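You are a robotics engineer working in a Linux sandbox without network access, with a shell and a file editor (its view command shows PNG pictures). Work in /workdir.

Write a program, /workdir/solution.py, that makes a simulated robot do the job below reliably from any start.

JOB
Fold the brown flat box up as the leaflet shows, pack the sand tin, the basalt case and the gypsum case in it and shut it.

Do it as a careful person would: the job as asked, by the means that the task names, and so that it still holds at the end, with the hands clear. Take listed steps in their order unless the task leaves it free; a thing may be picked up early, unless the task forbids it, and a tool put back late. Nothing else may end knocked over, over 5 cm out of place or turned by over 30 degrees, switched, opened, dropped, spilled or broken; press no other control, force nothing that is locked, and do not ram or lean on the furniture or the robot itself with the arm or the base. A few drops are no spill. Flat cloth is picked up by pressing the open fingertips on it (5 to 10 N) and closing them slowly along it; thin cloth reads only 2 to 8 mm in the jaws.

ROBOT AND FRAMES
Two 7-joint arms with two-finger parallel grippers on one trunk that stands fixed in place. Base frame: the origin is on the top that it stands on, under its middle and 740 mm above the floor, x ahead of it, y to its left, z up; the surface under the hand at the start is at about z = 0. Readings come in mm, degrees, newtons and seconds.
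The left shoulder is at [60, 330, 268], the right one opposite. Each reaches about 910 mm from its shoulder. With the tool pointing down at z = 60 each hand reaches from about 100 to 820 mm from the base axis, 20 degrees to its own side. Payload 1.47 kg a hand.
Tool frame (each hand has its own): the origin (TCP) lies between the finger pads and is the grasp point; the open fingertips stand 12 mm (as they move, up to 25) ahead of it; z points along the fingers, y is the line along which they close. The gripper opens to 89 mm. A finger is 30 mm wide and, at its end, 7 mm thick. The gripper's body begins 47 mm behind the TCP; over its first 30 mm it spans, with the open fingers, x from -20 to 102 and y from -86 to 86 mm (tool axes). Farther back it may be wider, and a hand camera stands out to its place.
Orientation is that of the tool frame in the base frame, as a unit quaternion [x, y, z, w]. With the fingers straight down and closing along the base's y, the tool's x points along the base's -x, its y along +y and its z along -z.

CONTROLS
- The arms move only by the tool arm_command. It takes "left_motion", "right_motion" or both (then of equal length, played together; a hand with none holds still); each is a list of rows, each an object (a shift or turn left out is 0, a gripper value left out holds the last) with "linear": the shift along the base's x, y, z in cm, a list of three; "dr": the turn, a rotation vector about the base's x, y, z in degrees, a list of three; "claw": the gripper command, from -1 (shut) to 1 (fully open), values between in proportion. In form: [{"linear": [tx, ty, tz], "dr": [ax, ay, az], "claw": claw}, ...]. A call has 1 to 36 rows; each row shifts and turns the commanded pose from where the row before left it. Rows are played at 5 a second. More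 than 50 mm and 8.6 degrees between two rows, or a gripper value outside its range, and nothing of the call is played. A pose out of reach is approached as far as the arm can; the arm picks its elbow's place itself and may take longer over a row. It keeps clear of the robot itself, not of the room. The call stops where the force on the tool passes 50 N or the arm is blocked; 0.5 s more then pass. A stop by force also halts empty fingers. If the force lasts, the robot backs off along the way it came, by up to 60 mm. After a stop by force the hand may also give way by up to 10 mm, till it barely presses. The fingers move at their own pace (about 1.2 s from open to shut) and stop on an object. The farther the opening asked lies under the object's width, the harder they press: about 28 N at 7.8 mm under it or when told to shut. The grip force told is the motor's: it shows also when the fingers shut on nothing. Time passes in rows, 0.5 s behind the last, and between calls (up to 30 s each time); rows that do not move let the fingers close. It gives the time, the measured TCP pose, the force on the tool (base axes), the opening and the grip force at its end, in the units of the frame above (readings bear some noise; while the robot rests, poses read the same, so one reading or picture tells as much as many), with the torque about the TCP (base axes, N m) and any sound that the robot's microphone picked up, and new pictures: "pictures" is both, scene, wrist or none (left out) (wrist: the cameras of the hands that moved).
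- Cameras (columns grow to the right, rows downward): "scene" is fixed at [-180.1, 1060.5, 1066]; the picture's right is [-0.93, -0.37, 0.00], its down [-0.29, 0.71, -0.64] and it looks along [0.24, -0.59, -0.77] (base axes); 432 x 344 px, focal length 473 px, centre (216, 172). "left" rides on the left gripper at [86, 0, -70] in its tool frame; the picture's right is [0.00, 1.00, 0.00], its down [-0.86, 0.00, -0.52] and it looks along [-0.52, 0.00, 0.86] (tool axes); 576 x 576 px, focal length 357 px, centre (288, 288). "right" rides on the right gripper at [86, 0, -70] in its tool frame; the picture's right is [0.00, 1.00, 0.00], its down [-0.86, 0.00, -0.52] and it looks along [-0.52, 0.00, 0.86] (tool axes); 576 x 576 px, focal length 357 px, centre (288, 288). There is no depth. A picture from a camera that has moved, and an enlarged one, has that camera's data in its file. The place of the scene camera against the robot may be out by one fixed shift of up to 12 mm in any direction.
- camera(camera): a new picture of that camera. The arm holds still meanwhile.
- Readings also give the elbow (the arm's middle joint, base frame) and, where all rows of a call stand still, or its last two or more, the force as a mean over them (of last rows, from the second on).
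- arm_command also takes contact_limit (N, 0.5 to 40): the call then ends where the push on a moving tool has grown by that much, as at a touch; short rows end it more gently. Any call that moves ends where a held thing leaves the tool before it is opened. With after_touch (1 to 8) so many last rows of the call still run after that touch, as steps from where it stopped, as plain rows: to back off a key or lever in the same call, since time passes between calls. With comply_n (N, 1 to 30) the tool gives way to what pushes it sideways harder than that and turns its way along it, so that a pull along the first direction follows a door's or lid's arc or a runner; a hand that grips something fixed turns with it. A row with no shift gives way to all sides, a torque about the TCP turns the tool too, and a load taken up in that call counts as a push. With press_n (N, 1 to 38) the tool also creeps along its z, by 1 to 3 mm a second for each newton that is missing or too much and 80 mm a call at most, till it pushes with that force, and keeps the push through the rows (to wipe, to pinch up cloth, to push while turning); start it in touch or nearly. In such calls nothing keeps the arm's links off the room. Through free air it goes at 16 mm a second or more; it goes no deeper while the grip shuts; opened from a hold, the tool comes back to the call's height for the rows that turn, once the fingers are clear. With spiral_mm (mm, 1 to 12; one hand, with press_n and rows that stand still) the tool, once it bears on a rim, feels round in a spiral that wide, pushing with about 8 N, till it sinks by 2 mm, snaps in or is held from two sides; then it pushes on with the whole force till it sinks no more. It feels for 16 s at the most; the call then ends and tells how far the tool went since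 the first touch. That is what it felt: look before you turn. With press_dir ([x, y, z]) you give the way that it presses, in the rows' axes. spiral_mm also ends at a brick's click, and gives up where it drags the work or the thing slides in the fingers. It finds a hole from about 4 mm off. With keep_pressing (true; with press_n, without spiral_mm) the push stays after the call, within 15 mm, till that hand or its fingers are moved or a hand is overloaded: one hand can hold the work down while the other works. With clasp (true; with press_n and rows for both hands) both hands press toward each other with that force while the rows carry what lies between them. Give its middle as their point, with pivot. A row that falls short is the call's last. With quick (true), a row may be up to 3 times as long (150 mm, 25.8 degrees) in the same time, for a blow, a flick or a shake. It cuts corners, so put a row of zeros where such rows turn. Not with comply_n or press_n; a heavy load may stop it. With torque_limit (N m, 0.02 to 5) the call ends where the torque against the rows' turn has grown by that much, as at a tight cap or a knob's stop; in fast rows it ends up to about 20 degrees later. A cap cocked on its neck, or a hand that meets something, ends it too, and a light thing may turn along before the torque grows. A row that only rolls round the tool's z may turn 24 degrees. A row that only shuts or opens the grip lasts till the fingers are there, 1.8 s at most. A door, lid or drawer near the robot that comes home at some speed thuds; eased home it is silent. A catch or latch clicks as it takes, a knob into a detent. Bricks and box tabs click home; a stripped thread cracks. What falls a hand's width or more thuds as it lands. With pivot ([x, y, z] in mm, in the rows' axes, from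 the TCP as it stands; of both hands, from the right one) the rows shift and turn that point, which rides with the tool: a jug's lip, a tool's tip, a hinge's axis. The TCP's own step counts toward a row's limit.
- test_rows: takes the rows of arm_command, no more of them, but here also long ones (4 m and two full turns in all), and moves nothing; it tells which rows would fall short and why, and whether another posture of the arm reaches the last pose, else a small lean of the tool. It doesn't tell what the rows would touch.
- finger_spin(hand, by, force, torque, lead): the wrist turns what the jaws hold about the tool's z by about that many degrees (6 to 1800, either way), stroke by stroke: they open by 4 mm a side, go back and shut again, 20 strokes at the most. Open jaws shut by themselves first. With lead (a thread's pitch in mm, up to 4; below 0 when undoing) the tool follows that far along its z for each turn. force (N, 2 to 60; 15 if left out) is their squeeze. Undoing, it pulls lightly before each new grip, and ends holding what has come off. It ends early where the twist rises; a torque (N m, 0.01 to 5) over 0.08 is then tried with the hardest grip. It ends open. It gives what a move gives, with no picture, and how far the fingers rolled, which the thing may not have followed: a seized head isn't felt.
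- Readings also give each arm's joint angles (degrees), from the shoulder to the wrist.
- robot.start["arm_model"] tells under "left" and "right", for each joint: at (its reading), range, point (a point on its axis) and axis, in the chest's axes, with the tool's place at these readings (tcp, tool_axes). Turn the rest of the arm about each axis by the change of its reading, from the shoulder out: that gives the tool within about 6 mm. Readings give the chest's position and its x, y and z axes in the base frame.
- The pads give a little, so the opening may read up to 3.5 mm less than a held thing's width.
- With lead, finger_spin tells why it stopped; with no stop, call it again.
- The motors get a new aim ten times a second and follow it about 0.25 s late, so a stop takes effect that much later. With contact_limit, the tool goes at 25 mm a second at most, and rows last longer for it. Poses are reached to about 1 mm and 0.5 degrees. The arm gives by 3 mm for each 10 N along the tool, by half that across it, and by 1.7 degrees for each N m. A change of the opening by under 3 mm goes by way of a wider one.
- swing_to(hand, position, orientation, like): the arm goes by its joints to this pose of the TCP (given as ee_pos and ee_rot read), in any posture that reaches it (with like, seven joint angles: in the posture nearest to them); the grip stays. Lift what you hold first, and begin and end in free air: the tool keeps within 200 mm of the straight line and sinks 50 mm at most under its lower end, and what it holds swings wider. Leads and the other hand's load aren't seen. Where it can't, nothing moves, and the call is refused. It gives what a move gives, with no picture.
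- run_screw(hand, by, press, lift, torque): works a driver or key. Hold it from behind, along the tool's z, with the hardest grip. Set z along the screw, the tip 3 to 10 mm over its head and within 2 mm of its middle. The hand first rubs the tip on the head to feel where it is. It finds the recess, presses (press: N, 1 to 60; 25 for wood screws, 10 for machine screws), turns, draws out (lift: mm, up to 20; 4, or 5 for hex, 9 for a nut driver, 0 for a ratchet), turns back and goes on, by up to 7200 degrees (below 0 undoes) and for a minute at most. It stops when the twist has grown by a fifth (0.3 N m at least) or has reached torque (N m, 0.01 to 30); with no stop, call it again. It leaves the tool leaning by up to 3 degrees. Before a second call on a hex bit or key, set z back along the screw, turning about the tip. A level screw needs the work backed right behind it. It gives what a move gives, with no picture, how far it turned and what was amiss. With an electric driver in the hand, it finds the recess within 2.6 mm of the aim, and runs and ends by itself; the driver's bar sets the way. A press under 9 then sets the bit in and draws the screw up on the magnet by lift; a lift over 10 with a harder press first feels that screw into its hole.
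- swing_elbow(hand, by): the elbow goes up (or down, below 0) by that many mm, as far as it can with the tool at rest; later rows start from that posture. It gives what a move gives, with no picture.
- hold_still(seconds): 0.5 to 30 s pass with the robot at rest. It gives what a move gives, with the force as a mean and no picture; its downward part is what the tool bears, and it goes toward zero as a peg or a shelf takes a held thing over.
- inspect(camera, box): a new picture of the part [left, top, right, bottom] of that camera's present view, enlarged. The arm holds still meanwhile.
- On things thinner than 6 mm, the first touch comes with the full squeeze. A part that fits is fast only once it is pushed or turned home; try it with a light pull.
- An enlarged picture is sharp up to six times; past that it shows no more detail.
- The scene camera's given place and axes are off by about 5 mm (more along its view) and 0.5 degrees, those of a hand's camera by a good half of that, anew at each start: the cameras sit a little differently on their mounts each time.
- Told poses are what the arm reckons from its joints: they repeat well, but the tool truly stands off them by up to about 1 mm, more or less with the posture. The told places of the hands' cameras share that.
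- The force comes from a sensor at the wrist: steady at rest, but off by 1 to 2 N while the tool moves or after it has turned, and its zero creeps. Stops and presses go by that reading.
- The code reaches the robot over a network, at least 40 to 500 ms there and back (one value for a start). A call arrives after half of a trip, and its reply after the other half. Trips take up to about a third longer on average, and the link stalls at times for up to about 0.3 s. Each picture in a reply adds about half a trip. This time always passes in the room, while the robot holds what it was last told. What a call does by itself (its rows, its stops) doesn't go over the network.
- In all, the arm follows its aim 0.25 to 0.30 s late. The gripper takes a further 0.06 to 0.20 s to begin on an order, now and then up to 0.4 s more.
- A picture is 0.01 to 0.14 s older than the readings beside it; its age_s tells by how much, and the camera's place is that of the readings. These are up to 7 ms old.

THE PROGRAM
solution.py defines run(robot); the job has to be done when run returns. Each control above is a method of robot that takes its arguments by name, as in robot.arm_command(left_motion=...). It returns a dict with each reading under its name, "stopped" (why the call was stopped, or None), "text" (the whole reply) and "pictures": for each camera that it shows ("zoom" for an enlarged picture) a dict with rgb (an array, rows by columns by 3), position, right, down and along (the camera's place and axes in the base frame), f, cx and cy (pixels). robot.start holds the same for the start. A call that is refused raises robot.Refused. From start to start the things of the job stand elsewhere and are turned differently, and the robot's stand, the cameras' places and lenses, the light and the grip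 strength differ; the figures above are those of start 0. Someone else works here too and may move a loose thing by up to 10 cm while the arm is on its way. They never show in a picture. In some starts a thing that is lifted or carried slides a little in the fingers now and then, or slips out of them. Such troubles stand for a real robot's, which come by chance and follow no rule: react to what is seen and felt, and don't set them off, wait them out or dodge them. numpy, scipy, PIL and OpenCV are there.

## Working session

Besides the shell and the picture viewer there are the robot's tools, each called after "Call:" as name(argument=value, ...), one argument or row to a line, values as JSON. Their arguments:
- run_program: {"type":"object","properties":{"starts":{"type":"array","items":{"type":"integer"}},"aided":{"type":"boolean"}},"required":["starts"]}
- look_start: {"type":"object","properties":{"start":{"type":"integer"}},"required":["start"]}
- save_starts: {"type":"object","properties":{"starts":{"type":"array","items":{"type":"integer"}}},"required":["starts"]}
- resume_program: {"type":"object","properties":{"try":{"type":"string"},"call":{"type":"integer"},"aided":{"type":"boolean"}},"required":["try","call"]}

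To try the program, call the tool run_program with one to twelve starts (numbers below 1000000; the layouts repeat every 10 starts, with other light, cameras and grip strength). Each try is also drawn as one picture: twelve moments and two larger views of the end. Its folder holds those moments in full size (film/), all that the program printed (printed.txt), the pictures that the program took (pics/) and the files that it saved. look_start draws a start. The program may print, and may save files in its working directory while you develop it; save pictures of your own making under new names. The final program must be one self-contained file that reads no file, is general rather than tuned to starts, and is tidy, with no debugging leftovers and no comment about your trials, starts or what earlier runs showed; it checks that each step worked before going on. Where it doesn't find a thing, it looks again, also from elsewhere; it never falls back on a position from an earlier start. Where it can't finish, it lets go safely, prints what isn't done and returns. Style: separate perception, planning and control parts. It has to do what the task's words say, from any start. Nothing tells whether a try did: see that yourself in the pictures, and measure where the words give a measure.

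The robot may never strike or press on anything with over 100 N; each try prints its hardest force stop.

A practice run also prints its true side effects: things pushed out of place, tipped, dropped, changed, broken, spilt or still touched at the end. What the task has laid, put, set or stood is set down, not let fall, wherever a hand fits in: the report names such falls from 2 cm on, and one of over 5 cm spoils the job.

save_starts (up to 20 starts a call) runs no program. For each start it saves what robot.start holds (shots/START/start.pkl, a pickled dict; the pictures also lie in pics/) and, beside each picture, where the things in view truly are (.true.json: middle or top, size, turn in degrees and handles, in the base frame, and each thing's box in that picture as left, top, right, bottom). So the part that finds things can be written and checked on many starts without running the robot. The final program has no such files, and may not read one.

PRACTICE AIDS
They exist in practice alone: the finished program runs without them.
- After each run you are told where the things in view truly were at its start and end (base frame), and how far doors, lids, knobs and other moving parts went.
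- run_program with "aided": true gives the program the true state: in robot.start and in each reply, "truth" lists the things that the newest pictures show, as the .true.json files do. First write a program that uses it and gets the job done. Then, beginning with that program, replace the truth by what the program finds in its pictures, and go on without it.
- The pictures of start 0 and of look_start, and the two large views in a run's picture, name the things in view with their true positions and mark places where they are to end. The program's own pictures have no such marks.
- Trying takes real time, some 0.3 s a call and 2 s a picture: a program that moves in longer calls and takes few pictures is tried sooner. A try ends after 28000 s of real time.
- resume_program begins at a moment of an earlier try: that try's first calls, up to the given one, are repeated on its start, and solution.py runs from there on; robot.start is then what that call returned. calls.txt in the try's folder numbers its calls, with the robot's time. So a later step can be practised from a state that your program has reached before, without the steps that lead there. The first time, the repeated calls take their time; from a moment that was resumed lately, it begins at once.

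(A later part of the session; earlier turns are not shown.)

Call:
run_program(
  starts=[160,161,162,163,164,165,166,167,168,169],
)

```text
start 160: the program ran to its end; ended at 1397 s after 554 calls; force stops 0; side effects: none; picture: runs/061_start160/film.png
truly, at the start (base frame, mm): brown flat box middle [269.0, 303.0, 2.0], turned 173.0 degrees; sand tin middle [100.0, 551.0, 10.0], turned -158.0 degrees; brown flat box inside top [269.0, 301.0, 3.0], turned 173.0 degrees; basalt case middle [302.0, 534.0, 10.0], turned -99.0 degrees; gypsum case middle [-1.0, 476.0, 10.0], turned -138.0 degrees; brown flat box left lid wing middle [344.0, 52.0, 2.0], turned to 0.0 degrees (shut 90.0, open 0.0); brown flat box left back ear middle [368.0, 169.0, 2.0], turned to 0.0 degrees (shut 90.0, open 0.0); box leaflet middle [515.0, 279.0, 133.0], turned -91.0 degrees; brown flat box lid middle [239.0, 69.0, 2.0], turned to 0.0 degrees (shut 90.0, open 0.0); brown flat box lid flap middle [225.0, -42.0, 2.0], turned to 0.0 degrees (shut 90.0, open 0.0); brown flat box back wall middle [254.0, 183.0, 2.0], turned to -0.0 degrees (shut 90.0, open 0.0); brown flat box right front ear middle [170.0, 439.0, 2.0], turned to 0.0 degrees (shut 90.0, open 0.0); brown flat box left side middle [384.0, 288.0, 2.0], turned to 0.0 degrees (shut 90.0, open 0.0); brown flat box right lid wing middle [134.0, 79.0, 2.0], turned to 0.0 degrees (shut 90.0, open 0.0); brown flat box inner wall middle [291.0, 477.0, 2.0], turned to -0.0 degrees (shut 90.0, open 0.0); brown flat box right back ear middle [139.0, 198.0, 2.0], turned to 0.0 degrees (shut 90.0, open 0.0)
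truly, at the end (base frame, mm): brown flat box inside top [266.0, 110.0, 3.0], turned -170.0 degrees; brown flat box wall top middle [250.0, 204.0, 50.0], turned to 81.1 degrees (shut 90.0, open 0.0); brown flat box inner wall middle [251.0, 200.0, 27.0], turned to 98.0 degrees (shut 90.0, open 0.0); brown flat box front wall middle [249.0, 207.0, 26.0], turned to 89.5 degrees (shut 90.0, open 0.0); brown flat box back wall middle [283.0, 17.0, 26.0], turned to 90.5 degrees (shut 90.0, open 0.0); brown flat box lid middle [267.0, 108.0, 46.0], turned to 91.6 degrees (shut 90.0, open 0.0); brown flat box left lid wing middle [353.0, 125.0, 27.0], turned to 87.8 degrees (shut 90.0, open 0.0); brown flat box left side middle [356.0, 128.0, 26.0], turned to 89.8 degrees (shut 90.0, open 0.0); box leaflet middle [515.0, 279.0, 133.0], turned -91.0 degrees; brown flat box right lid wing middle [180.0, 95.0, 27.0], turned to 87.8 degrees (shut 90.0, open 0.0); brown flat box right side middle [176.0, 96.0, 26.0], turned to 89.4 degrees (shut 90.0, open 0.0)
truly, parts that move: brown flat box left lid wing turns from 90 (shut) to 0 (open) degrees: 0 at the start, 0 to 123.8 on the way, 87.8 at the end; brown flat box left back ear turns from 90 (shut) to 0 (open) degrees: 0 at the start, -27.7 to 166.5 on the way, 90 at the end; brown flat box lid turns from 90 (shut) to 0 (open) degrees: 0 at the start, -1.2 to 91.6 on the way, 91.6 at the end; brown flat box lid flap turns from 90 (shut) to 0 (open) degrees: 0 at the start, 0 to 153.5 on the way, 91.9 at the end; brown flat box back wall turns from 90 (shut) to 0 (open) degrees: -0 at the start, -0.3 to 90.5 on the way, 90.5 at the end; brown flat box right front ear turns from 90 (shut) to 0 (open) degrees: 0 at the start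, -27.9 to 168.2 on the way, 89.6 at the end; brown flat box left side turns from 90 (shut) to 0 (open) degrees: 0 at the start, 0 to 146 on the way, 89.8 at the end; brown flat box right lid wing turns from 90 (shut) to 0 (open) degrees: 0 at the start, 0 to 116.9 on the way, 87.8 at the end

start 161: the program ran to its end; ended at 1374 s after 610 calls; force stops 0; side effects: none; picture: runs/061_start161/film.png
truly, at the start (base frame, mm): brown flat box middle [97.0, 167.0, 2.0], turned 4.0 degrees; sand tin middle [22.0, -116.0, 10.0], turned -17.0 degrees; brown flat box inside top [97.0, 169.0, 3.0], turned 4.0 degrees; basalt case middle [232.0, -152.0, 10.0], turned 60.0 degrees; gypsum case middle [121.0, -150.0, 10.0], turned 87.0 degrees; brown flat box right front ear middle [221.0, 53.0, 2.0], turned to -0.0 degrees (shut 90.0, open 0.0); brown flat box inner wall middle [110.0, -7.0, 2.0], turned to 0.0 degrees (shut 90.0, open 0.0); brown flat box wall top middle [108.0, 19.0, 2.0], turned to -0.0 degrees (shut 90.0, open 0.0)
truly, at the end (base frame, mm): brown flat box inside top [226.0, -32.0, 3.0], turned 4.0 degrees; brown flat box wall top middle [233.0, -127.0, 50.0], turned to 81.3 degrees (shut 90.0, open 0.0); brown flat box back wall middle [219.0, 63.0, 26.0], turned to 89.0 degrees (shut 90.0, open 0.0); brown flat box inner wall middle [233.0, -123.0, 27.0], turned to 97.8 degrees (shut 90.0, open 0.0); brown flat box lid middle [226.0, -28.0, 46.0], turned to 93.1 degrees (shut 90.0, open 0.0); brown flat box front wall middle [233.0, -130.0, 26.0], turned to 89.5 degrees (shut 90.0, open 0.0); brown flat box lid flap middle [233.0, -118.0, 23.0], turned to 91.5 degrees (shut 90.0, open 0.0); brown flat box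 right lid wing middle [313.0, -24.0, 27.0], turned to 87.9 degrees (shut 90.0, open 0.0); brown flat box left lid wing middle [138.0, -37.0, 27.0], turned to 87.8 degrees (shut 90.0, open 0.0); brown flat box right side middle [317.0, -27.0, 26.0], turned to 90.6 degrees (shut 90.0, open 0.0); brown flat box left side middle [135.0, -41.0, 26.0], turned to 89.9 degrees (shut 90.0, open 0.0)
truly, parts that move: brown flat box right front ear turns from 90 (shut) to 0 (open) degrees: -0 at the start, -28.9 to 167.4 on the way, 89.6 at the end; brown flat box inner wall turns from 90 (shut) to 0 (open) degrees: 0 at the start, 0 to 109 on the way, 97.8 at the end; brown flat box wall top turns from 90 (shut) to 0 (open) degrees: -0 at the start, -0 to 97.4 on the way, 81.3 at the end; brown flat box right side turns from 90 (shut) to 0 (open) degrees: 0 at the start, 0 to 146.9 on the way, 90.6 at the end; brown flat box right back ear turns from 90 (shut) to 0 (open) degrees: 0 at the start, -28.8 to 168.6 on the way, 89.5 at the end; brown flat box front wall turns from 90 (shut) to 0 (open) degrees: -0 at the start, -0.1 to 90.5 on the way, 89.5 at the end; brown flat box right lid wing turns from 90 (shut) to 0 (open) degrees: 0 at the start, -0.9 to 124.7 on the way, 87.9 at the end; brown flat box back wall turns from 90 (shut) to 0 (open) degrees: -0 at the start, -0.4 to 89 on the way, 89 at the end

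start 162: the program ran to its end; ended at 1709 s after 767 calls; force stops 0; side effects: none; picture: runs/061_start162/film.png
truly, at the start (base frame, mm): brown flat box middle [127.0, -156.0, 2.0], turned 176.0 degrees; sand tin middle [253.0, 82.0, 10.0], turned -75.0 degrees; basalt case middle [144.0, 137.0, 10.0], turned 160.0 degrees; gypsum case middle [148.0, 239.0, 10.0], turned 36.0 degrees; box leaflet middle [420.0, -145.0, 133.0], turned -85.0 degrees; brown flat box left side middle [242.0, -165.0, 2.0], turned to 0.0 degrees (shut 90.0, open 0.0); brown flat box left front ear middle [251.0, -43.0, 2.0], turned to -0.0 degrees (shut 90.0, open 0.0); brown flat box inner wall middle [140.0, 18.0, 2.0], turned to 0.0 degrees (shut 90.0, open 0.0); brown flat box wall top middle [138.0, -9.0, 2.0], turned to -0.0 degrees (shut 90.0, open 0.0); brown flat box front wall middle [136.0, -36.0, 2.0], turned to -0.0 degrees (shut 90.0, open 0.0); brown flat box left lid wing middle [215.0, -403.0, 2.0], turned to 0.0 degrees (shut 90.0, open 0.0); brown flat box back wall middle [118.0, -277.0, 2.0], turned to -0.0 degrees (shut 90.0, open 0.0)
truly, at the end (base frame, mm): brown flat box inside top [180.0, 98.0, 3.0], turned 172.0 degrees; brown flat box wall top middle [193.0, 192.0, 50.0], turned to 82.3 degrees (shut 90.0, open 0.0); brown flat box lid middle [180.0, 95.0, 46.0], turned to 91.6 degrees (shut 90.0, open 0.0); brown flat box inner wall middle [192.0, 189.0, 27.0], turned to 96.7 degrees (shut 90.0, open 0.0); brown flat box front wall middle [193.0, 196.0, 26.0], turned to 89.5 degrees (shut 90.0, open 0.0); brown flat box back wall middle [168.0, 4.0, 26.0], turned to 90.5 degrees (shut 90.0, open 0.0); brown flat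 box lid flap middle [192.0, 184.0, 23.0], turned to 91.6 degrees (shut 90.0, open 0.0); brown flat box left lid wing middle [267.0, 86.0, 27.0], turned to 87.8 degrees (shut 90.0, open 0.0); brown flat box left side middle [272.0, 88.0, 26.0], turned to 89.4 degrees (shut 90.0, open 0.0); brown flat box right lid wing middle [93.0, 109.0, 27.0], turned to 87.8 degrees (shut 90.0, open 0.0); brown flat box right side middle [90.0, 112.0, 26.0], turned to 89.4 degrees (shut 90.0, open 0.0); box leaflet middle [420.0, -145.0, 133.0], turned -85.0 degrees
truly, parts that move: brown flat box left side turns from 90 (shut) to 0 (open) degrees: 0 at the start, 0 to 146.9 on the way, 89.4 at the end; brown flat box left front ear turns from 90 (shut) to 0 (open) degrees: -0 at the start, -29 to 166.4 on the way, 89.6 at the end; brown flat box inner wall turns from 90 (shut) to 0 (open) degrees: 0 at the start, 0 to 109.1 on the way, 96.7 at the end; brown flat box wall top turns from 90 (shut) to 0 (open) degrees: -0 at the start, -0 to 97 on the way, 82.3 at the end; brown flat box front wall turns from 90 (shut) to 0 (open) degrees: -0 at the start, -0.1 to 90.5 on the way, 89.5 at the end; brown flat box left lid wing turns from 90 (shut) to 0 (open) degrees: 0 at the start, 0 to 123.7 on the way, 87.8 at the end; brown flat box back wall turns from 90 (shut) to 0 (open) degrees: -0 at the start, -0.4 to 90.5 on the way, 90.5 at the end; brown flat box left back ear turns from 90 (shut) to 0 (open) degrees: 0 at the start, -28.9 to 168.1 on the way, 90 at the end

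start 163: the program ran to its end; ended at 1992 s after 801 calls; force stops 0; side effects: none; picture: runs/061_start163/film.png
truly, at the start (base frame, mm): brown flat box middle [132.0, 162.0, 2.0], turned 1.0 degrees; brown flat box inside top [132.0, 164.0, 3.0], turned 1.0 degrees; gypsum case middle [45.0, -111.0, 10.0], turned -90.0 degrees; brown flat box right back ear middle [246.0, 284.0, 2.0], turned to 0.0 degrees (shut 90.0, open 0.0); brown flat box right lid wing middle [235.0, 403.0, 2.0], turned to 0.0 degrees (shut 90.0, open 0.0); brown flat box right side middle [248.0, 164.0, 2.0], turned to 0.0 degrees (shut 90.0, open 0.0); brown flat box right front ear middle [249.0, 41.0, 2.0], turned to -0.0 degrees (shut 90.0, open 0.0); brown flat box inner wall middle [134.0, -13.0, 2.0], turned to 0.0 degrees (shut 90.0, open 0.0); brown flat box back wall middle [131.0, 283.0, 2.0], turned to -0.0 degrees (shut 90.0, open 0.0); brown flat box wall top middle [134.0, 14.0, 2.0], turned to -0.0 degrees (shut 90.0, open 0.0); brown flat box lid middle [129.0, 399.0, 2.0], turned to 0.0 degrees (shut 90.0, open 0.0); brown flat box front wall middle [133.0, 42.0, 2.0], turned to -0.0 degrees (shut 90.0, open 0.0)
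truly, at the end (base frame, mm): brown flat box inside top [221.0, -39.0, 3.0], turned 5.0 degrees; brown flat box wall top middle [229.0, -133.0, 50.0], turned to 81.0 degrees (shut 90.0, open 0.0); brown flat box inner wall middle [229.0, -130.0, 27.0], turned to 98.1 degrees (shut 90.0, open 0.0); brown flat box front wall middle [230.0, -137.0, 26.0], turned to 89.5 degrees (shut 90.0, open 0.0); brown flat box back wall middle [213.0, 56.0, 26.0], turned to 90.5 degrees (shut 90.0, open 0.0); brown flat box lid middle [221.0, -36.0, 46.0], turned to 91.6 degrees (shut 90.0, open 0.0); brown flat box lid flap middle [229.0, -125.0, 23.0], turned to 91.8 degrees (shut 90.0, open 0.0); brown flat box left lid wing middle [134.0, -46.0, 27.0], turned to 87.8 degrees (shut 90.0, open 0.0); brown flat box right lid wing middle [308.0, -30.0, 27.0], turned to 87.8 degrees (shut 90.0, open 0.0); brown flat box left side middle [130.0, -48.0, 26.0], turned to 89.4 degrees (shut 90.0, open 0.0); brown flat box right side middle [313.0, -32.0, 26.0], turned to 89.4 degrees (shut 90.0, open 0.0)
truly, parts that move: brown flat box right back ear turns from 90 (shut) to 0 (open) degrees: 0 at the start, -27.9 to 166.8 on the way, 90 at the end; brown flat box right lid wing turns from 90 (shut) to 0 (open) degrees: 0 at the start, -0.3 to 125.8 on the way, 87.8 at the end; brown flat box right side turns from 90 (shut) to 0 (open) degrees: 0 at the start, 0 to 146.5 on the way, 89.4 at the end; brown flat box right front ear turns from 90 (shut) to 0 (open) degrees: -0 at the start, -27.9 to 165.6 on the way, 89.6 at the end; brown flat box inner wall turns from 90 (shut) to 0 (open) degrees: 0 at the start, 0 to 110.3 on the way, 98.1 at the end; brown flat box back wall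 turns from 90 (shut) to 0 (open) degrees: -0 at the start, -0.3 to 90.5 on the way, 90.5 at the end; brown flat box wall top turns from 90 (shut) to 0 (open) degrees: -0 at the start, -0 to 97.1 on the way, 81 at the end; brown flat box lid turns from 90 (shut) to 0 (open) degrees: 0 at the start, -1 to 91.6 on the way, 91.6 at the end

start 164: the program ran to its end; ended at 1463 s after 632 calls; force stops 0; side effects: none; picture: runs/061_start164/film.png
truly, at the start (base frame, mm): brown flat box middle [160.0, -158.0, 2.0], turned -177.0 degrees; sand tin middle [330.0, 105.0, 10.0], turned -166.0 degrees; brown flat box inside top [160.0, -159.0, 3.0], turned -177.0 degrees; basalt case middle [28.0, 143.0, 10.0], turned -15.0 degrees; gypsum case middle [178.0, 167.0, 10.0], turned 160.0 degrees; box leaflet middle [456.0, -292.0, 133.0], turned -92.0 degrees; brown flat box left side middle [275.0, -151.0, 2.0], turned to 0.0 degrees (shut 90.0, open 0.0); brown flat box left back ear middle [282.0, -271.0, 2.0], turned to 0.0 degrees (shut 90.0, open 0.0); brown flat box left front ear middle [268.0, -29.0, 2.0], turned to -0.0 degrees (shut 90.0, open 0.0); brown flat box left lid wing middle [279.0, -391.0, 2.0], turned to 0.0 degrees (shut 90.0, open 0.0); brown flat box back wall middle [167.0, -278.0, 2.0], turned to -0.0 degrees (shut 90.0, open 0.0); brown flat box front wall middle [153.0, -37.0, 2.0], turned to -0.0 degrees (shut 90.0, open 0.0); brown flat box wall top middle [151.0, -10.0, 2.0], turned to -0.0 degrees (shut 90.0, open 0.0); brown flat box inner wall middle [150.0, 17.0, 2.0], turned to 0.0 degrees (shut 90.0, open 0.0); brown flat box lid middle [173.0, -394.0, 2.0], turned to 0.0 degrees (shut 90.0, open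 0.0)
truly, at the end (base frame, mm): brown flat box inside top [238.0, 118.0, 3.0], turned 179.0 degrees; brown flat box wall top middle [239.0, 213.0, 50.0], turned to 81.1 degrees (shut 90.0, open 0.0); brown flat box lid middle [238.0, 115.0, 46.0], turned to 91.6 degrees (shut 90.0, open 0.0); brown flat box inner wall middle [239.0, 209.0, 27.0], turned to 97.9 degrees (shut 90.0, open 0.0); brown flat box front wall middle [239.0, 216.0, 26.0], turned to 89.5 degrees (shut 90.0, open 0.0); brown flat box back wall middle [237.0, 23.0, 26.0], turned to 90.5 degrees (shut 90.0, open 0.0); brown flat box lid flap middle [239.0, 205.0, 23.0], turned to 90.1 degrees (shut 90.0, open 0.0); brown flat box right lid wing middle [150.0, 118.0, 27.0], turned to 87.8 degrees (shut 90.0, open 0.0); brown flat box left lid wing middle [326.0, 116.0, 27.0], turned to 87.8 degrees (shut 90.0, open 0.0); brown flat box right side middle [146.0, 120.0, 26.0], turned to 89.4 degrees (shut 90.0, open 0.0); brown flat box left side middle [330.0, 118.0, 26.0], turned to 89.4 degrees (shut 90.0, open 0.0)
truly, parts that move: brown flat box left side turns from 90 (shut) to 0 (open) degrees: 0 at the start, 0 to 146.6 on the way, 89.4 at the end; brown flat box left back ear turns from 90 (shut) to 0 (open) degrees: 0 at the start, -27.9 to 165.5 on the way, 90 at the end; brown flat box left front ear turns from 90 (shut) to 0 (open) degrees: -0 at the start, -27.9 to 167.7 on the way, 89.6 at the end; brown flat box left lid wing turns from 90 (shut) to 0 (open) degrees: 0 at the start, 0 to 118.4 on the way, 87.8 at the end; brown flat box back wall turns from 90 (shut) to 0 (open) degrees: -0 at the start, -0.4 to 90.5 on the way, 90.5 at the end; brown flat box front wall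 turns from 90 (shut) to 0 (open) degrees: -0 at the start, -0.2 to 90.5 on the way, 89.5 at the end; brown flat box wall top turns from 90 (shut) to 0 (open) degrees: -0 at the start, -0 to 97.2 on the way, 81.1 at the end; brown flat box inner wall turns from 90 (shut) to 0 (open) degrees: 0 at the start, 0 to 108.9 on the way, 97.9 at the end

start 165: the program ran to its end; ended at 1592 s after 724 calls; force stops 1, the hardest at 50 N; side effects: none; picture: runs/061_start165/film.png
truly, at the start (base frame, mm): brown flat box middle [163.0, -128.0, 2.0], turned 172.0 degrees; sand tin middle [197.0, 151.0, 10.0], turned 133.0 degrees; brown flat box inside top [163.0, -130.0, 3.0], turned 172.0 degrees; basalt case middle [345.0, 206.0, 10.0], turned 99.0 degrees; gypsum case middle [327.0, 106.0, 10.0], turned 52.0 degrees; box leaflet middle [403.0, -230.0, 133.0], turned -94.0 degrees; brown flat box left side middle [277.0, -145.0, 2.0], turned to 0.0 degrees (shut 90.0, open 0.0); brown flat box left front ear middle [295.0, -24.0, 2.0], turned to -0.0 degrees (shut 90.0, open 0.0); brown flat box left back ear middle [260.0, -264.0, 2.0], turned to 0.0 degrees (shut 90.0, open 0.0); brown flat box front wall middle [180.0, -9.0, 2.0], turned to -0.0 degrees (shut 90.0, open 0.0); brown flat box wall top middle [184.0, 18.0, 2.0], turned to -0.0 degrees (shut 90.0, open 0.0); brown flat box inner wall middle [188.0, 45.0, 2.0], turned to 0.0 degrees (shut 90.0, open 0.0); brown flat box back wall middle [146.0, -248.0, 2.0], turned to -0.0 degrees (shut 90.0, open 0.0); brown flat box left lid wing middle [234.0, -380.0, 2.0], turned to 0.0 degrees (shut 90.0, open 0.0); brown flat box right side middle [48.0, -112.0, 2.0], turned to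 0.0 degrees (shut 90.0, open 0.0); brown flat box right front ear middle [66.0, 9.0, 2.0], turned to -0.0 degrees (shut 90.0, open 0.0)
truly, at the end (base frame, mm): brown flat box inside top [319.0, 200.0, 3.0], turned -163.0 degrees; brown flat box wall top middle [292.0, 291.0, 50.0], turned to 82.3 degrees (shut 90.0, open 0.0); brown flat box inner wall middle [293.0, 287.0, 27.0], turned to 96.8 degrees (shut 90.0, open 0.0); brown flat box front wall middle [291.0, 294.0, 26.0], turned to 89.5 degrees (shut 90.0, open 0.0); brown flat box lid middle [320.0, 197.0, 47.0], turned to 91.1 degrees (shut 90.0, open 0.0); brown flat box back wall middle [346.0, 109.0, 26.0], turned to 90.5 degrees (shut 90.0, open 0.0); brown flat box lid flap middle [294.0, 284.0, 25.0], turned to 90.0 degrees (shut 90.0, open 0.0); brown flat box right lid wing middle [235.0, 175.0, 28.0], turned to 87.8 degrees (shut 90.0, open 0.0); brown flat box left lid wing middle [404.0, 225.0, 28.0], turned to 87.8 degrees (shut 90.0, open 0.0); brown flat box right side middle [231.0, 175.0, 26.0], turned to 89.8 degrees (shut 90.0, open 0.0); brown flat box left side middle [407.0, 228.0, 26.0], turned to 89.5 degrees (shut 90.0, open 0.0); box leaflet middle [403.0, -230.0, 133.0], turned -94.0 degrees
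truly, parts that move: brown flat box left side turns from 90 (shut) to 0 (open) degrees: 0 at the start, 0 to 146.6 on the way, 89.5 at the end; brown flat box left front ear turns from 90 (shut) to 0 (open) degrees: -0 at the start, -27.9 to 169 on the way, 89.6 at the end; brown flat box left back ear turns from 90 (shut) to 0 (open) degrees: 0 at the start, -27.9 to 168.3 on the way, 90 at the end; brown flat box front wall turns from 90 (shut) to 0 (open) degrees: -0 at the start, -0.1 to 90.5 on the way, 89.5 at the end; brown flat box wall top turns from 90 (shut) to 0 (open) degrees: -0 at the start, -0 to 97.1 on the way, 82.3 at the end; brown flat box inner wall turns from 90 (shut) to 0 (open) degrees: 0 at the start, 0 to 108.5 on the way, 96.8 at the end; brown flat box back wall turns from 90 (shut) to 0 (open) degrees: -0 at the start, -0.3 to 90.5 on the way, 90.5 at the end; brown flat box left lid wing turns from 90 (shut) to 0 (open) degrees: 0 at the start, 0 to 116.4 on the way, 87.8 at the end

start 166: the program ran to its end; ended at 1401 s after 605 calls; force stops 0; side effects: none; picture: runs/061_start166/film.png
truly, at the start (base frame, mm): brown flat box middle [211.0, -211.0, 2.0], turned -178.0 degrees; sand tin middle [123.0, 71.0, 10.0], turned 148.0 degrees; brown flat box inside top [211.0, -213.0, 3.0], turned -178.0 degrees; gypsum case middle [256.0, 53.0, 10.0], turned 83.0 degrees; box leaflet middle [470.0, -92.0, 133.0], turned -89.0 degrees; brown flat box left side middle [327.0, -208.0, 2.0], turned to 0.0 degrees (shut 90.0, open 0.0); brown flat box left front ear middle [323.0, -85.0, 2.0], turned to -0.0 degrees (shut 90.0, open 0.0); brown flat box left back ear middle [330.0, -328.0, 2.0], turned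 to 0.0 degrees (shut 90.0, open 0.0); brown flat box front wall middle [207.0, -91.0, 2.0], turned to -0.0 degrees (shut 90.0, open 0.0); brown flat box wall top middle [206.0, -63.0, 2.0], turned to -0.0 degrees (shut 90.0, open 0.0); brown flat box back wall middle [215.0, -332.0, 2.0], turned to -0.0 degrees (shut 90.0, open 0.0); brown flat box inner wall middle [206.0, -36.0, 2.0], turned to 0.0 degrees (shut 90.0, open 0.0); brown flat box right side middle [95.0, -215.0, 2.0], turned to 0.0 degrees (shut 90.0, open 0.0); brown flat box left lid wing middle [324.0, -447.0, 2.0], turned to 0.0 degrees (shut 90.0, open 0.0); brown flat box right front ear middle [92.0, -93.0, 2.0], turned to -0.0 degrees (shut 90.0, open 0.0); brown flat box lid middle [219.0, -448.0, 2.0], turned to 0.0 degrees (shut 90.0, open 0.0)
truly, at the end (base frame, mm): brown flat box inside top [240.0, 105.0, 3.0], turned -179.0 degrees; brown flat box wall top middle [239.0, 200.0, 50.0], turned to 81.5 degrees (shut 90.0, open 0.0); brown flat box lid middle [240.0, 102.0, 46.0], turned to 91.6 degrees (shut 90.0, open 0.0); brown flat box inner wall middle [239.0, 197.0, 27.0], turned to 97.6 degrees (shut 90.0, open 0.0); brown flat box front wall middle [239.0, 204.0, 26.0], turned to 89.5 degrees (shut 90.0, open 0.0); brown flat box back wall middle [242.0, 10.0, 26.0], turned to 90.5 degrees (shut 90.0, open 0.0); brown flat box lid flap middle [239.0, 192.0, 23.0], turned to 92.0 degrees (shut 90.0, open 0.0); brown flat box right lid wing middle [153.0, 103.0, 27.0], turned to 87.8 degrees (shut 90.0, open 0.0); brown flat box left lid wing middle [328.0, 106.0, 27.0], turned to 87.8 degrees (shut 90.0, open 0.0); brown flat box right side middle [149.0, 105.0, 26.0], turned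 to 89.8 degrees (shut 90.0, open 0.0); brown flat box left side middle [332.0, 108.0, 26.0], turned to 89.8 degrees (shut 90.0, open 0.0); box leaflet middle [470.0, -92.0, 133.0], turned -89.0 degrees
truly, parts that move: brown flat box left side turns from 90 (shut) to 0 (open) degrees: 0 at the start, 0 to 146.6 on the way, 89.8 at the end; brown flat box left front ear turns from 90 (shut) to 0 (open) degrees: -0 at the start, -27.9 to 167.8 on the way, 89.6 at the end; brown flat box left back ear turns from 90 (shut) to 0 (open) degrees: 0 at the start, -27.9 to 166.9 on the way, 90 at the end; brown flat box front wall turns from 90 (shut) to 0 (open) degrees: -0 at the start, -0.1 to 90.5 on the way, 89.5 at the end; brown flat box wall top turns from 90 (shut) to 0 (open) degrees: -0 at the start, -0 to 97.1 on the way, 81.5 at the end; brown flat box back wall turns from 90 (shut) to 0 (open) degrees: -0 at the start, -0.3 to 90.5 on the way, 90.5 at the end; brown flat box inner wall turns from 90 (shut) to 0 (open) degrees: 0 at the start, 0 to 110.1 on the way, 97.6 at the end; brown flat box right side turns from 90 (shut) to 0 (open) degrees: 0 at the start, 0 to 146.4 on the way, 89.8 at the end

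start 167: the program ran to its end; ended at 1614 s after 707 calls; force stops 0; side effects: none; picture: runs/061_start167/film.png
truly, at the start (base frame, mm): brown flat box middle [111.0, -160.0, 2.0], turned -178.0 degrees; sand tin middle [62.0, 203.0, 10.0], turned 41.0 degrees; brown flat box inside top [111.0, -162.0, 3.0], turned -178.0 degrees; basalt case middle [92.0, 103.0, 10.0], turned 75.0 degrees; box leaflet middle [438.0, -207.0, 133.0], turned -78.0 degrees; brown flat box left front ear middle [222.0, -33.0, 2.0], turned to -0.0 degrees (shut 90.0, open 0.0); brown flat box left side middle [227.0, -156.0, 2.0], turned to 0.0 degrees (shut 90.0, open 0.0); brown flat box left back ear middle [231.0, -276.0, 2.0], turned to 0.0 degrees (shut 90.0, open 0.0); brown flat box front wall middle [106.0, -39.0, 2.0], turned to -0.0 degrees (shut 90.0, open 0.0); brown flat box wall top middle [105.0, -12.0, 2.0], turned to -0.0 degrees (shut 90.0, open 0.0); brown flat box inner wall middle [104.0, 15.0, 2.0], turned to 0.0 degrees (shut 90.0, open 0.0); brown flat box back wall middle [116.0, -281.0, 2.0], turned to -0.0 degrees (shut 90.0, open 0.0)
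truly, at the end (base frame, mm): brown flat box inside top [317.0, 234.0, 3.0], turned -159.0 degrees; brown flat box wall top middle [283.0, 323.0, 50.0], turned to 82.0 degrees (shut 90.0, open 0.0); brown flat box inner wall middle [284.0, 320.0, 27.0], turned to 97.0 degrees (shut 90.0, open 0.0); brown flat box front wall middle [281.0, 326.0, 26.0], turned to 89.5 degrees (shut 90.0, open 0.0); brown flat box back wall middle [351.0, 146.0, 26.0], turned to 90.5 degrees (shut 90.0, open 0.0); brown flat box lid middle [318.0, 232.0, 46.0], turned to 91.5 degrees (shut 90.0, open 0.0); brown flat box lid flap middle [285.0, 316.0, 24.0], turned to 89.7 degrees (shut 90.0, open 0.0); brown flat box left lid wing middle [399.0, 266.0, 27.0], turned to 87.7 degrees (shut 90.0, open 0.0); brown flat box right lid wing middle [235.0, 202.0, 27.0], turned to 87.8 degrees (shut 90.0, open 0.0); brown flat box left side middle [402.0, 269.0, 26.0], turned to 89.4 degrees (shut 90.0, open 0.0); brown flat box right side middle [231.0, 203.0, 26.0], turned to 89.8 degrees (shut 90.0, open 0.0); box leaflet middle [438.0, -207.0, 133.0], turned -78.0 degrees
truly, parts that move: brown flat box left front ear turns from 90 (shut) to 0 (open) degrees: -0 at the start, -34.9 to 168.4 on the way, 89.6 at the end; brown flat box left side turns from 90 (shut) to 0 (open) degrees: 0 at the start, 0 to 148.2 on the way, 89.4 at the end; brown flat box left back ear turns from 90 (shut) to 0 (open) degrees: 0 at the start, -34.8 to 169.1 on the way, 90 at the end; brown flat box front wall turns from 90 (shut) to 0 (open) degrees: -0 at the start, -0.1 to 90.5 on the way, 89.5 at the end; brown flat box wall top turns from 90 (shut) to 0 (open) degrees: -0 at the start, -0 to 97.5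 on the way, 82 at the end; brown flat box inner wall turns from 90 (shut) to 0 (open) degrees: 0 at the start, 0 to 108.8 on the way, 97 at the end; brown flat box back wall turns from 90 (shut) to 0 (open) degrees: -0 at the start, -0.2 to 90.5 on the way, 90.5 at the end; brown flat box left lid wing turns from 90 (shut) to 0 (open) degrees: 0 at the start, 0 to 113.8 on the way, 87.7 at the end

start 168: the program ran to its end; ended at 1645 s after 738 calls; force stops 0; side effects: none; picture: runs/061_start168/film.png
truly, at the start (base frame, mm): brown flat box middle [246.0, -167.0, 2.0], turned -179.0 degrees; sand tin middle [15.0, 203.0, 10.0], turned 65.0 degrees; brown flat box inside top [246.0, -169.0, 3.0], turned -179.0 degrees; basalt case middle [39.0, 102.0, 10.0], turned 2.0 degrees; gypsum case middle [172.0, 249.0, 10.0], turned -56.0 degrees; box leaflet middle [483.0, -230.0, 133.0], turned -93.0 degrees; brown flat box left front ear middle [360.0, -43.0, 2.0], turned to -0.0 degrees (shut 90.0, open 0.0); brown flat box left side middle [362.0, -165.0, 2.0], turned to -0.0 degrees (shut 90.0, open 0.0); brown flat box front wall middle [244.0, -47.0, 2.0], turned to 0.0 degrees (shut 90.0, open 0.0); brown flat box wall top middle [244.0, -19.0, 2.0], turned to 0.0 degrees (shut 90.0, open 0.0); brown flat box inner wall middle [243.0, 8.0, 2.0], turned to 0.0 degrees (shut 90.0, open 0.0); brown flat box left back ear middle [364.0, -286.0, 2.0], turned to 0.0 degrees (shut 90.0, open 0.0); brown flat box back wall middle [248.0, -288.0, 2.0], turned to -0.0 degrees (shut 90.0, open 0.0); brown flat box left lid wing middle [356.0, -405.0, 2.0], turned to 0.0 degrees (shut 90.0, open 0.0)
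truly, at the end (base frame, mm): brown flat box inside top [258.0, 86.0, 3.0], turned -179.0 degrees; brown flat box wall top middle [257.0, 181.0, 50.0], turned to 81.3 degrees (shut 90.0, open 0.0); brown flat box inner wall middle [257.0, 178.0, 27.0], turned to 97.7 degrees (shut 90.0, open 0.0); brown flat box back wall middle [260.0, -9.0, 26.0], turned to 90.5 degrees (shut 90.0, open 0.0); brown flat box front wall middle [257.0, 185.0, 26.0], turned to 89.5 degrees (shut 90.0, open 0.0); brown flat box lid middle [259.0, 83.0, 46.0], turned to 91.6 degrees (shut 90.0, open 0.0); brown flat box lid flap middle [257.0, 174.0, 23.0], turned to 90.6 degrees (shut 90.0, open 0.0); brown flat box right lid wing middle [171.0, 84.0, 27.0], turned to 87.8 degrees (shut 90.0, open 0.0); brown flat box left lid wing middle [346.0, 87.0, 27.0], turned to 87.8 degrees (shut 90.0, open 0.0); brown flat box right side middle [167.0, 86.0, 26.0], turned to 89.8 degrees (shut 90.0, open 0.0); brown flat box left side middle [350.0, 89.0, 26.0], turned to 89.7 degrees (shut 90.0, open 0.0); box leaflet middle [484.0, -230.0, 133.0], turned -93.0 degrees
truly, parts that move: brown flat box left front ear turns from 90 (shut) to 0 (open) degrees: -0 at the start, -27.9 to 167.3 on the way, 89.6 at the end; brown flat box left side turns from 90 (shut) to 0 (open) degrees: -0 at the start, -0 to 146.7 on the way, 89.7 at the end; brown flat box front wall turns from 90 (shut) to 0 (open) degrees: 0 at the start, -0.1 to 90.5 on the way, 89.5 at the end; brown flat box wall top turns from 90 (shut) to 0 (open) degrees: 0 at the start, 0 to 97.2 on the way, 81.3 at the end; brown flat box inner wall turns from 90 (shut) to 0 (open) degrees: 0 at the start, 0 to 108.5 on the way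, 97.7 at the end; brown flat box left back ear turns from 90 (shut) to 0 (open) degrees: 0 at the start, -27.9 to 168.2 on the way, 90 at the end; brown flat box back wall turns from 90 (shut) to 0 (open) degrees: -0 at the start, -0.2 to 90.5 on the way, 90.5 at the end; brown flat box left lid wing turns from 90 (shut) to 0 (open) degrees: 0 at the start, 0 to 115.1 on the way, 87.8 at the end

start 169: the program ran to its end; ended at 1575 s after 660 calls; force stops 0; side effects: none; picture: runs/061_start169/film.png
truly, at the start (base frame, mm): brown flat box middle [171.0, -103.0, 2.0], turned 170.0 degrees; sand tin middle [74.0, 223.0, 10.0], turned 18.0 degrees; brown flat box inside top [171.0, -105.0, 3.0], turned 170.0 degrees; basalt case middle [176.0, 193.0, 10.0], turned -54.0 degrees; gypsum case middle [189.0, 303.0, 10.0], turned -170.0 degrees; box leaflet middle [476.0, -150.0, 133.0], turned -89.0 degrees; brown flat box left front ear middle [306.0, -3.0, 2.0], turned to -0.0 degrees (shut 90.0, open 0.0); brown flat box left side middle [285.0, -124.0, 2.0], turned to 0.0 degrees (shut 90.0, open 0.0); brown flat box wall top middle [197.0, 43.0, 2.0], turned to -0.0 degrees (shut 90.0, open 0.0); brown flat box front wall middle [192.0, 16.0, 2.0], turned to -0.0 degrees (shut 90.0, open 0.0); brown flat box inner wall middle [202.0, 69.0, 2.0], turned to 0.0 degrees (shut 90.0, open 0.0); brown flat box left back ear middle [263.0, -242.0, 2.0], turned to 0.0 degrees (shut 90.0, open 0.0)
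truly, at the end (base frame, mm): brown flat box inside top [255.0, 82.0, 3.0], turned 178.0 degrees; brown flat box wall top middle [259.0, 177.0, 50.0], turned to 81.1 degrees (shut 90.0, open 0.0); brown flat box back wall middle [251.0, -12.0, 26.0], turned to 90.4 degrees (shut 90.0, open 0.0); brown flat box inner wall middle [259.0, 174.0, 27.0], turned to 97.9 degrees (shut 90.0, open 0.0); brown flat box front wall middle [259.0, 181.0, 26.0], turned to 89.5 degrees (shut 90.0, open 0.0); brown flat box lid middle [255.0, 79.0, 46.0], turned to 91.7 degrees (shut 90.0, open 0.0); brown flat box lid flap middle [259.0, 170.0, 23.0], turned to 90.7 degrees (shut 90.0, open 0.0); box leaflet middle [476.0, -150.0, 133.0], turned -89.0 degrees; brown flat box right lid wing middle [168.0, 85.0, 27.0], turned to 87.8 degrees (shut 90.0, open 0.0); brown flat box left lid wing middle [343.0, 78.0, 27.0], turned to 87.8 degrees (shut 90.0, open 0.0); brown flat box right side middle [164.0, 88.0, 26.0], turned to 89.4 degrees (shut 90.0, open 0.0); brown flat box left side middle [347.0, 80.0, 26.0], turned to 89.8 degrees (shut 90.0, open 0.0)
truly, parts that move: brown flat box left front ear turns from 90 (shut) to 0 (open) degrees: -0 at the start, -27.9 to 166.9 on the way, 89.6 at the end; brown flat box left side turns from 90 (shut) to 0 (open) degrees: 0 at the start, 0 to 146.5 on the way, 89.8 at the end; brown flat box wall top turns from 90 (shut) to 0 (open) degrees: -0 at the start, -0 to 97.1 on the way, 81.1 at the end; brown flat box front wall turns from 90 (shut) to 0 (open) degrees: -0 at the start, -0.1 to 90.5 on the way, 89.5 at the end; brown flat box inner wall turns from 90 (shut) to 0 (open) degrees: 0 at the start, 0 to 108.5 on the way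, 97.9 at the end; brown flat box left back ear turns from 90 (shut) to 0 (open) degrees: 0 at the start, -27.9 to 165.4 on the way, 89.9 at the end; brown flat box back wall turns from 90 (shut) to 0 (open) degrees: -0 at the start, -0.5 to 90.5 on the way, 90.4 at the end; brown flat box left lid wing turns from 90 (shut) to 0 (open) degrees: 0 at the start, 0 to 113.8 on the way, 87.8 at the end
```

```bash
cd /workdir && cp -r src src_061 && python3 dev/rep.py 061 | cut -c1-220; python3 - <<'E'
from PIL import Image
import glob
S=Image.new('RGB',(5*300,2*239))
for i,d in enumerate(sorted(glob.glob('runs/061_start*'))):
    S.paste(Image.open(sorted(glob.glob(d+'/film/*.png'))[-1]).resize((300,239)),((i%5)*300,(i//5)*239))
S.save('pics/m.png')
E
```

```text
061_start160: P P D D rls rrs flfe flbe C frfe frbe rfwol clickclick C rlw rrw rlf rbwl P P P P llwi slfi 
    [1396 #554] END [] cpu 249 |  
    agree 0.88 err [] felt (([-0.8,-0.2]),([1.2,0.2]))
061_start161: P rrs P P C rls flbe C flfe frfe frbe rfwol clickclick C rlw rrw rlf rbwl P P P C llwi slfi 
    [1374 #610] END [] cpu 169 |  
    agree 0.86 err [] felt (([-0.7,-1.]),([1.4,0.6]))
061_start162: P P P D D rls C rrs C flbe C 
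    [652 #277]  right hand  (row 4: the arm would meet the other arm; short by 8.0 mm and 0.0 degrees) | 
    [653 #277] Setback: the right hand falls short | 
    [656 #280]  right hand  (row 1: the arm would meet the other arm; short by 10.0 mm and 0.0 degrees) | C flfe frbe C C frfe rfwol clickclick C rlw C rrw rlf C rbwl P P P P C C llwi slfi 
    [1709 #767] END [] cpu 220 |  
    agree 0.88 err [] felt (([-1.,-0.6]),([0.7,-0.1]))
061_start163: P P 
    [279 #116] confirm 0.70 | rrs P 
    [388 #149] Setback: the sample has slipped out | 
    [426 #167] Setback: the basalt case has moved | 
    [460 #185] Setback: the basalt case has moved | 
    [498 #203] Setback: the basalt case has moved | P 
    [590 #244] Setback: the box is not where it was | 
    [618 #258] confirm 0.83 | C 
    [660 #276] confirm 0.68 | rls 
    [785 #316] confirm 0.52 | flbe 
    [945 #388] Setback: the box is not where it was | 
    [992 #407] confirm 0.75 | C 
    [1037 #423] confirm 0.54 | flfe frfe frbe rfwol clickclick 
    [1283 #520] Setback: the box is not where it was | 
    [1314 #534] confirm 0.83 | C 
    [1352 #551] confirm 0.63 | rlw 
    [1416 #578] confirm 0.75 | rrw 
    [1471 #604] confirm 0.64 | rlf 
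    [1546 #630] confirm 0.71 | rbwl P 
    [1667 #670] confirm 0.83 | P 
    [1714 #694] confirm 0.83 | P 
    [1802 #732] Setback: the box is not where it was | 
    [1845 #748] confirm 0.80 | C 
    [1884 #766] confirm 0.78 | llwi 
    [1947 #787] confirm 0.64 | slfi 
    [1991 #801] END [] cpu 289 |  
    agree 0.75 err [] felt (([-1.2,-1.]),([2.5,0.7]))
061_start164: P P 
    [182 #87] Setback: the fingers have no proper hold on the sample | P P D rls C rrs flfe frfe frbe C flbe rfwol clickclick rlw C rrw rlf rbwl P P P llwi slfi 
    [1463 #632] END [] cpu 254 |  
    agree 0.87 err [] felt (([-1.6,-1.]),([1.8,0.9]))
061_start165: P P P D rls C rrs C flfe frbe C flbe frfe rfwol clickclick C rlw C rrw C rlf 
    [1071 #471]  stopped in row 3 (right hand): the force on the tool passed its limit at 50 N | 
    [1072 #471] Setback: stopped in row 3 (right hand): the force on the tool passed its limit at 50 N | rlf rbwl P P P 
    [1354 #592] Setback: the fingers have no proper hold on the sample | P C llwi slfi 
    [1592 #724] END [] cpu 223 |  
    agree 0.84 err [] felt (([-2.1,-0.5]),([0.8,0.1]))
061_start166: P P D rls C rrs P C flbe frfe C flfe frbe rfwol clickclick C rlw C rrw rlf rbwl P P P llwi slfi 
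    [1400 #605] END [] cpu 216 |  
    agree 0.9 err [] felt (([-0.9,-0.5]),([1.3,0.]))
061_start167: P P P D D rls C rrs C flfe frbe 
    [717 #303] REFUSED swing_to it found no way there; nothing moved | 
    [717 #303] Setback: it found no way there; nothing moved | C flbe C frfe rfwol clickclick C rlw C rrw rlf C rbwl P P P C llwi slfi 
    [1614 #707] END [] cpu 218 |  
    agree 0.85 err [] felt (([-1.3,-0.4]),([0.9,-0.1]))
061_start168: P P 
    [206 #96] Setback: the fingers have no proper hold on the sample | P P D rls C rrs frfe frbe C flfe flbe rfwol clickclick rlw C rrw rlf rbwl P P 
    [1347 #583] NOTE swing_to heard: thud / stopped (right hand): the held thing left the tool | 
    [1350 #583] Setback: stopped (right hand): the held thing left the tool | P P P llwi slfi 
    [1645 #738] END [] cpu 278 |  
    agree 0.87 err [] felt (([-0.6,-0.1]),([1.2,0.3]))
061_start169: D rls P P C rrs frfe frbe P 
    [605 #242] Setback: the sample has slipped out | P C flfe flbe rfwol clickclick rlw C rlf rrw rbwl P P P 
    [1325 #543] Setback: the fingers have no proper hold on the sample | P llwi slfi 
    [1574 #660] END [] cpu 202 |  
    agree 0.87 err [] felt (([-0.8,-0.6]),([1.4,0.]))
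```

View /workdir/pics/m.png

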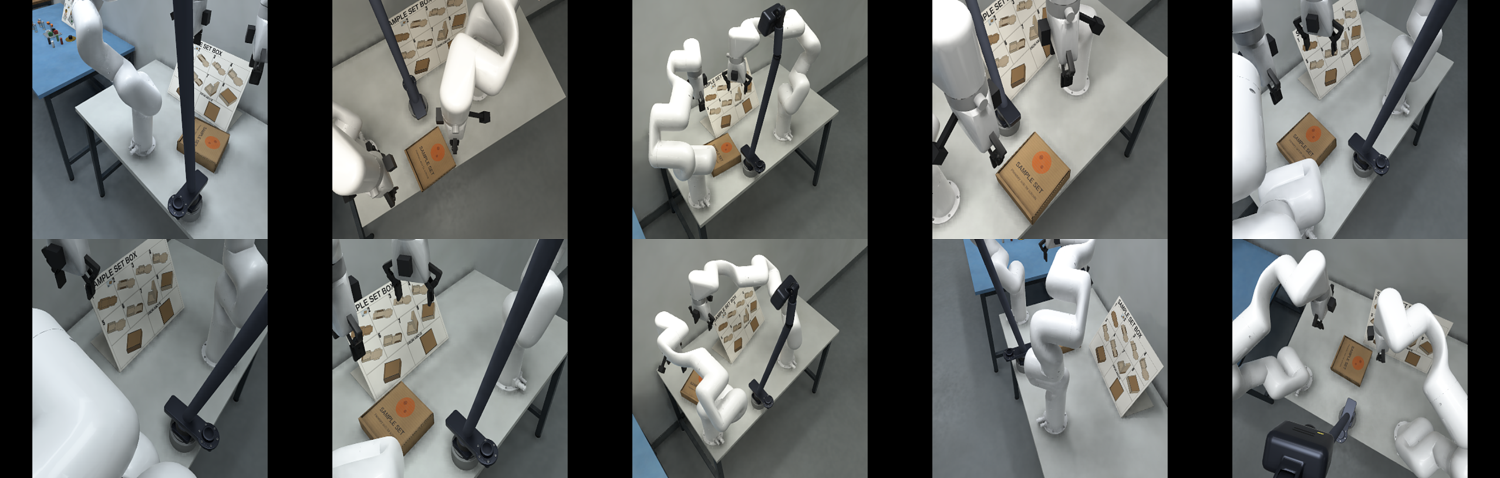

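```bash
cd /workdir && n=$(grep -n "FOLD raise the lid's flap" runs/061_start165/detail.txt | head -1 | cut -d: -f1); sed -n "$((n-3)),$((n+14))p" runs/061_start165/detail.txt | cut -c1-200; for r in 057_start142 055_start*; do grep -B5 -A1 "NOTE.*passed its limit" runs/$r/detail.txt | cut -c1-220; done; sed -n 1,24p runs/061_start163/log.txt | cut -c1-220; cat dev/t12.py
```

```text
   1055 #462 swing r [223,-166,105] q[44,-41,2,173,2,47,142]
   1060 #463 swing l [255,52,105] q[57,-13,-2,153,0,40,-133]
   1061 #464 l [254.7,52.5,80.7] F[0,1,1] g0.0 q[57,-13,-2,153,-1,40,-132] | r [223.5,-165.5,80.7] F[-1,0,-1] g0.0 q[43,-41,1,173,3,47,141]
[1061 #466] FOLD raise the lid's flap r [-40,390] h 90 helper [-40,170] h 0
   1064 #467 l [-39.6,169.9,6.1] F[0,0,1] g0.0 q[57,1,-2,156,-1,24,-132]
   1068 #468 l [-39.8,169.9,2.3] F[0,2,30] g0.0 q[56,1,-1,157,0,21,-134]
   1070 #469 r [-40.3,389.5,9.9] F[1,0,0] g0.0 q[43,-22,2,177,4,24,140]
   1071 #470 r [-40.2,389.5,2.5] F[1,1,0] g0.0 q[44,-19,2,177,5,21,140]
[1071 #471]   NOTE arm_command stopped in row 3 (right hand): the force on the tool passed its limit at 50 N (the readings are from after the stop); the commanded pose is now the measured one
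   1072 #471 r [-40.7,389.6,0.2] F[1,0,0] g0.0 q[43,-18,2,177,5,20,140]
[1072 #471] Setback: stopped in row 3 (right hand): the force on the tool passed its limit at 50 N (the readings are from after the stop); the commanded pose is now the measured one
   1074 #473 r [-40.7,389.6,0.2] F[1,0,0] g0.0 q[43,-18,2,177,5,20,140]
   1077 #474 r [-40.8,389.9,105.4] F[1,1,-1] g0.0 q[42,-46,2,171,3,54,141]
   1078 #475 l [-40.1,170.0,2.9] F[0,0,3] g0.0 q[56,1,-1,157,1,21,-134]
   1081 #476 l [-39.9,169.4,104.6] F[0,0,0] g0.0 q[56,-18,-1,153,0,43,-133]
   1087 #477 swing l [239,220,380] q[28,-50,2,131,1,99,111]
   1089 #478 swing r [202,-37,380] q[63,-28,1,119,0,90,132]
   1091 #479 l [238.9,220.7,367.9] F[1,0,0] g88.9 q[28,-50,2,131,1,99,111] | r [201.5,-36.9,367.8] F[-1,0,-1] g88.9 q[63,-28,1,119,0,90,132]
[1507 #649] FOLD raise the lid's flap r [-40,390] h 90 helper [-40,170] h 0
   1511 #650 l [-40.1,169.8,5.2] F[0,4,0] g0.0 q[64,7,-1,147,1,25,-112]
   1514 #651 l [-40.4,170.1,2.4] F[-2,6,28] g0.0 q[64,7,-1,149,2,22,-112]
   1517 #652 r [-40.3,388.7,9.8] F[0,-1,1] g0.0 q[26,-23,0,178,2,25,108]
   1518 #653 r [-40.5,388.8,1.9] F[0,-1,1] g0.0 q[26,-20,0,178,3,22,107]
[1518 #654]   NOTE arm_command stopped in row 3 (right hand): the force on the tool passed its limit at 50 N (the readings are from after the stop); the commanded pose is now the measured one
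   1520 #654 r [-40.9,388.6,0.5] F[0,-1,1] g0.0 q[26,-20,0,178,3,21,107]
runs/055_start138/detail.txt-   1004 #457 l [0.3,-60.3,2.5] F[1,0,25] g0.0 q[52,1,1,157,1,22,-136]
runs/055_start138/detail.txt-   1007 #458 r [126.7,107.3,20.2] F[0,0,1] g0.0 q[77,-20,1,173,1,27,86]
runs/055_start138/detail.txt-   1011 #459 r [70.4,63.9,20.8] F[-1,1,0] g0.0 q[70,-9,-3,163,-1,26,77]
runs/055_start138/detail.txt-   1013 #460 r [64.4,118.5,65.9] F[0,0,0] g0.0 q[68,-32,-6,171,-5,41,75]
runs/055_start138/detail.txt-   1015 #461 r [129.2,67.7,62.6] F[0,0,0] g0.0 q[76,-21,3,164,2,37,86]
runs/055_start138/detail.txt:[1015 #462]   NOTE arm_command stopped in row 12 (left hand): the force on the tool passed its limit at 50 N (the readings are from after the stop); the commanded pose is now the measured one
runs/055_start138/detail.txt-   1018 #462 r [106.5,67.9,38.5] F[0,0,0] g0.0 q[73,-16,1,165,1,31,82]
[109 #61] SURVEY [130,161,1] agree 0.83
[109 #61]  leaflet [('[0.84,0.14,0.52]', '[-41,248,415,83,270]')] table [310,385,740,445] {'san': '[189,-114,-1]', 'bas': '[180,-217,67]', 'gyp': '[42,-111,91]'}
[149 #66] PICK_UP l [187,-122,2] 53 lean 0
[168 #74] SET_DOWN l [-50,600,0] 53 lean 0
[187 #83] look [130,160,1] agree 0.89
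[213 #90] PICK_UP l [39,-104,90] 48 lean 0
[233 #98] SET_DOWN l [200,650,135] 48 lean 0
[255 #108] look [130,160,1] agree 0.89
[279 #116]   confirm 0.70
[279 #116] FOLD raise the right side l [162,0] h 0 helper [-58,-30] h 180
[302 #125]   felt [0.6,0.2]
[362 #139] look [128,160,2] agree 0.85 RS=88 RFE=-13 RBE=-13
[378 #145] PICK_UP l [182,-224,66] 48 lean 0
[388 #149] Setback: the sample has slipped out
[408 #161] look [128,160,2] agree 0.83
[426 #167] Setback: the basalt case has moved
[444 #179] look [128,160,2] agree 0.82
[460 #185] Setback: the basalt case has moved
[480 #197] look [128,160,2] agree 0.83
[498 #203] Setback: the basalt case has moved
[518 #215] look [128,160,2] agree 0.83
[536 #221] PICK_UP l [182,-226,57] 48 lean 0
[558 #230] SET_DOWN l [75,650,45] 48 lean 0
[558 #231]   NOTE arm_command stopped in row 20 (left hand): the force on the tool changed by as much as was asked; the commanded pose now lies on the row's line, as far along as the tool got
from t11 import *
def ls(s,k):
    if s is None: return 'None'
    x,y,a=LAY[k][4]; c=vec(x,y); n=s.normals
    return '[a%.1f foot%.0f top%.0f e%.0f,%.0f]'%(wrap(bearing(n[0])-a+90),(s.offsets[0]-c@n[0])/norm(n[0][:2]),(s.offsets[0]-c@n[0]-260*n[0][2])/norm(n[0][:2]),s.offsets[2]-c@n[2],s.offsets[3]-c@n[3])
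def prep(run):
    V,st=survey_views(run); M={h:M0(find_fingertips([v for v in V[:16] if v.hand==h])) for h in HANDS}; M1=dict(M)
    for v in V: v.remount(M[v.hand])
    l0=find_leaflet(V[:16]); box=fit_box(V,fit_box(V[:16],Box(Place(*st['place']),FLAT)),mounts=M); l1=find_leaflet(V)
    e=Place(*st['true_place']).local(box.place.origin); e[2]=wrap(box.place.yaw-st['true_place'][2])
    r=np.median(abs(np.concatenate([Contour(v,box,3).misses(box) for v in V])))
    print(run[-3:],e,'%.2f %.2f'%(r,agreement(V,box)),np.abs([M[h]-M1[h] for h in HANDS]).max(0).ravel(),ls(l0,int(run[-1])),ls(l1,int(run[-1])),flush=True)
    return run,M
from multiprocessing import Pool
with Pool(2) as p: pickle.dump(dict(p.map(prep,RUNS)),open('/tmp/mounts.pkl','wb'))
```

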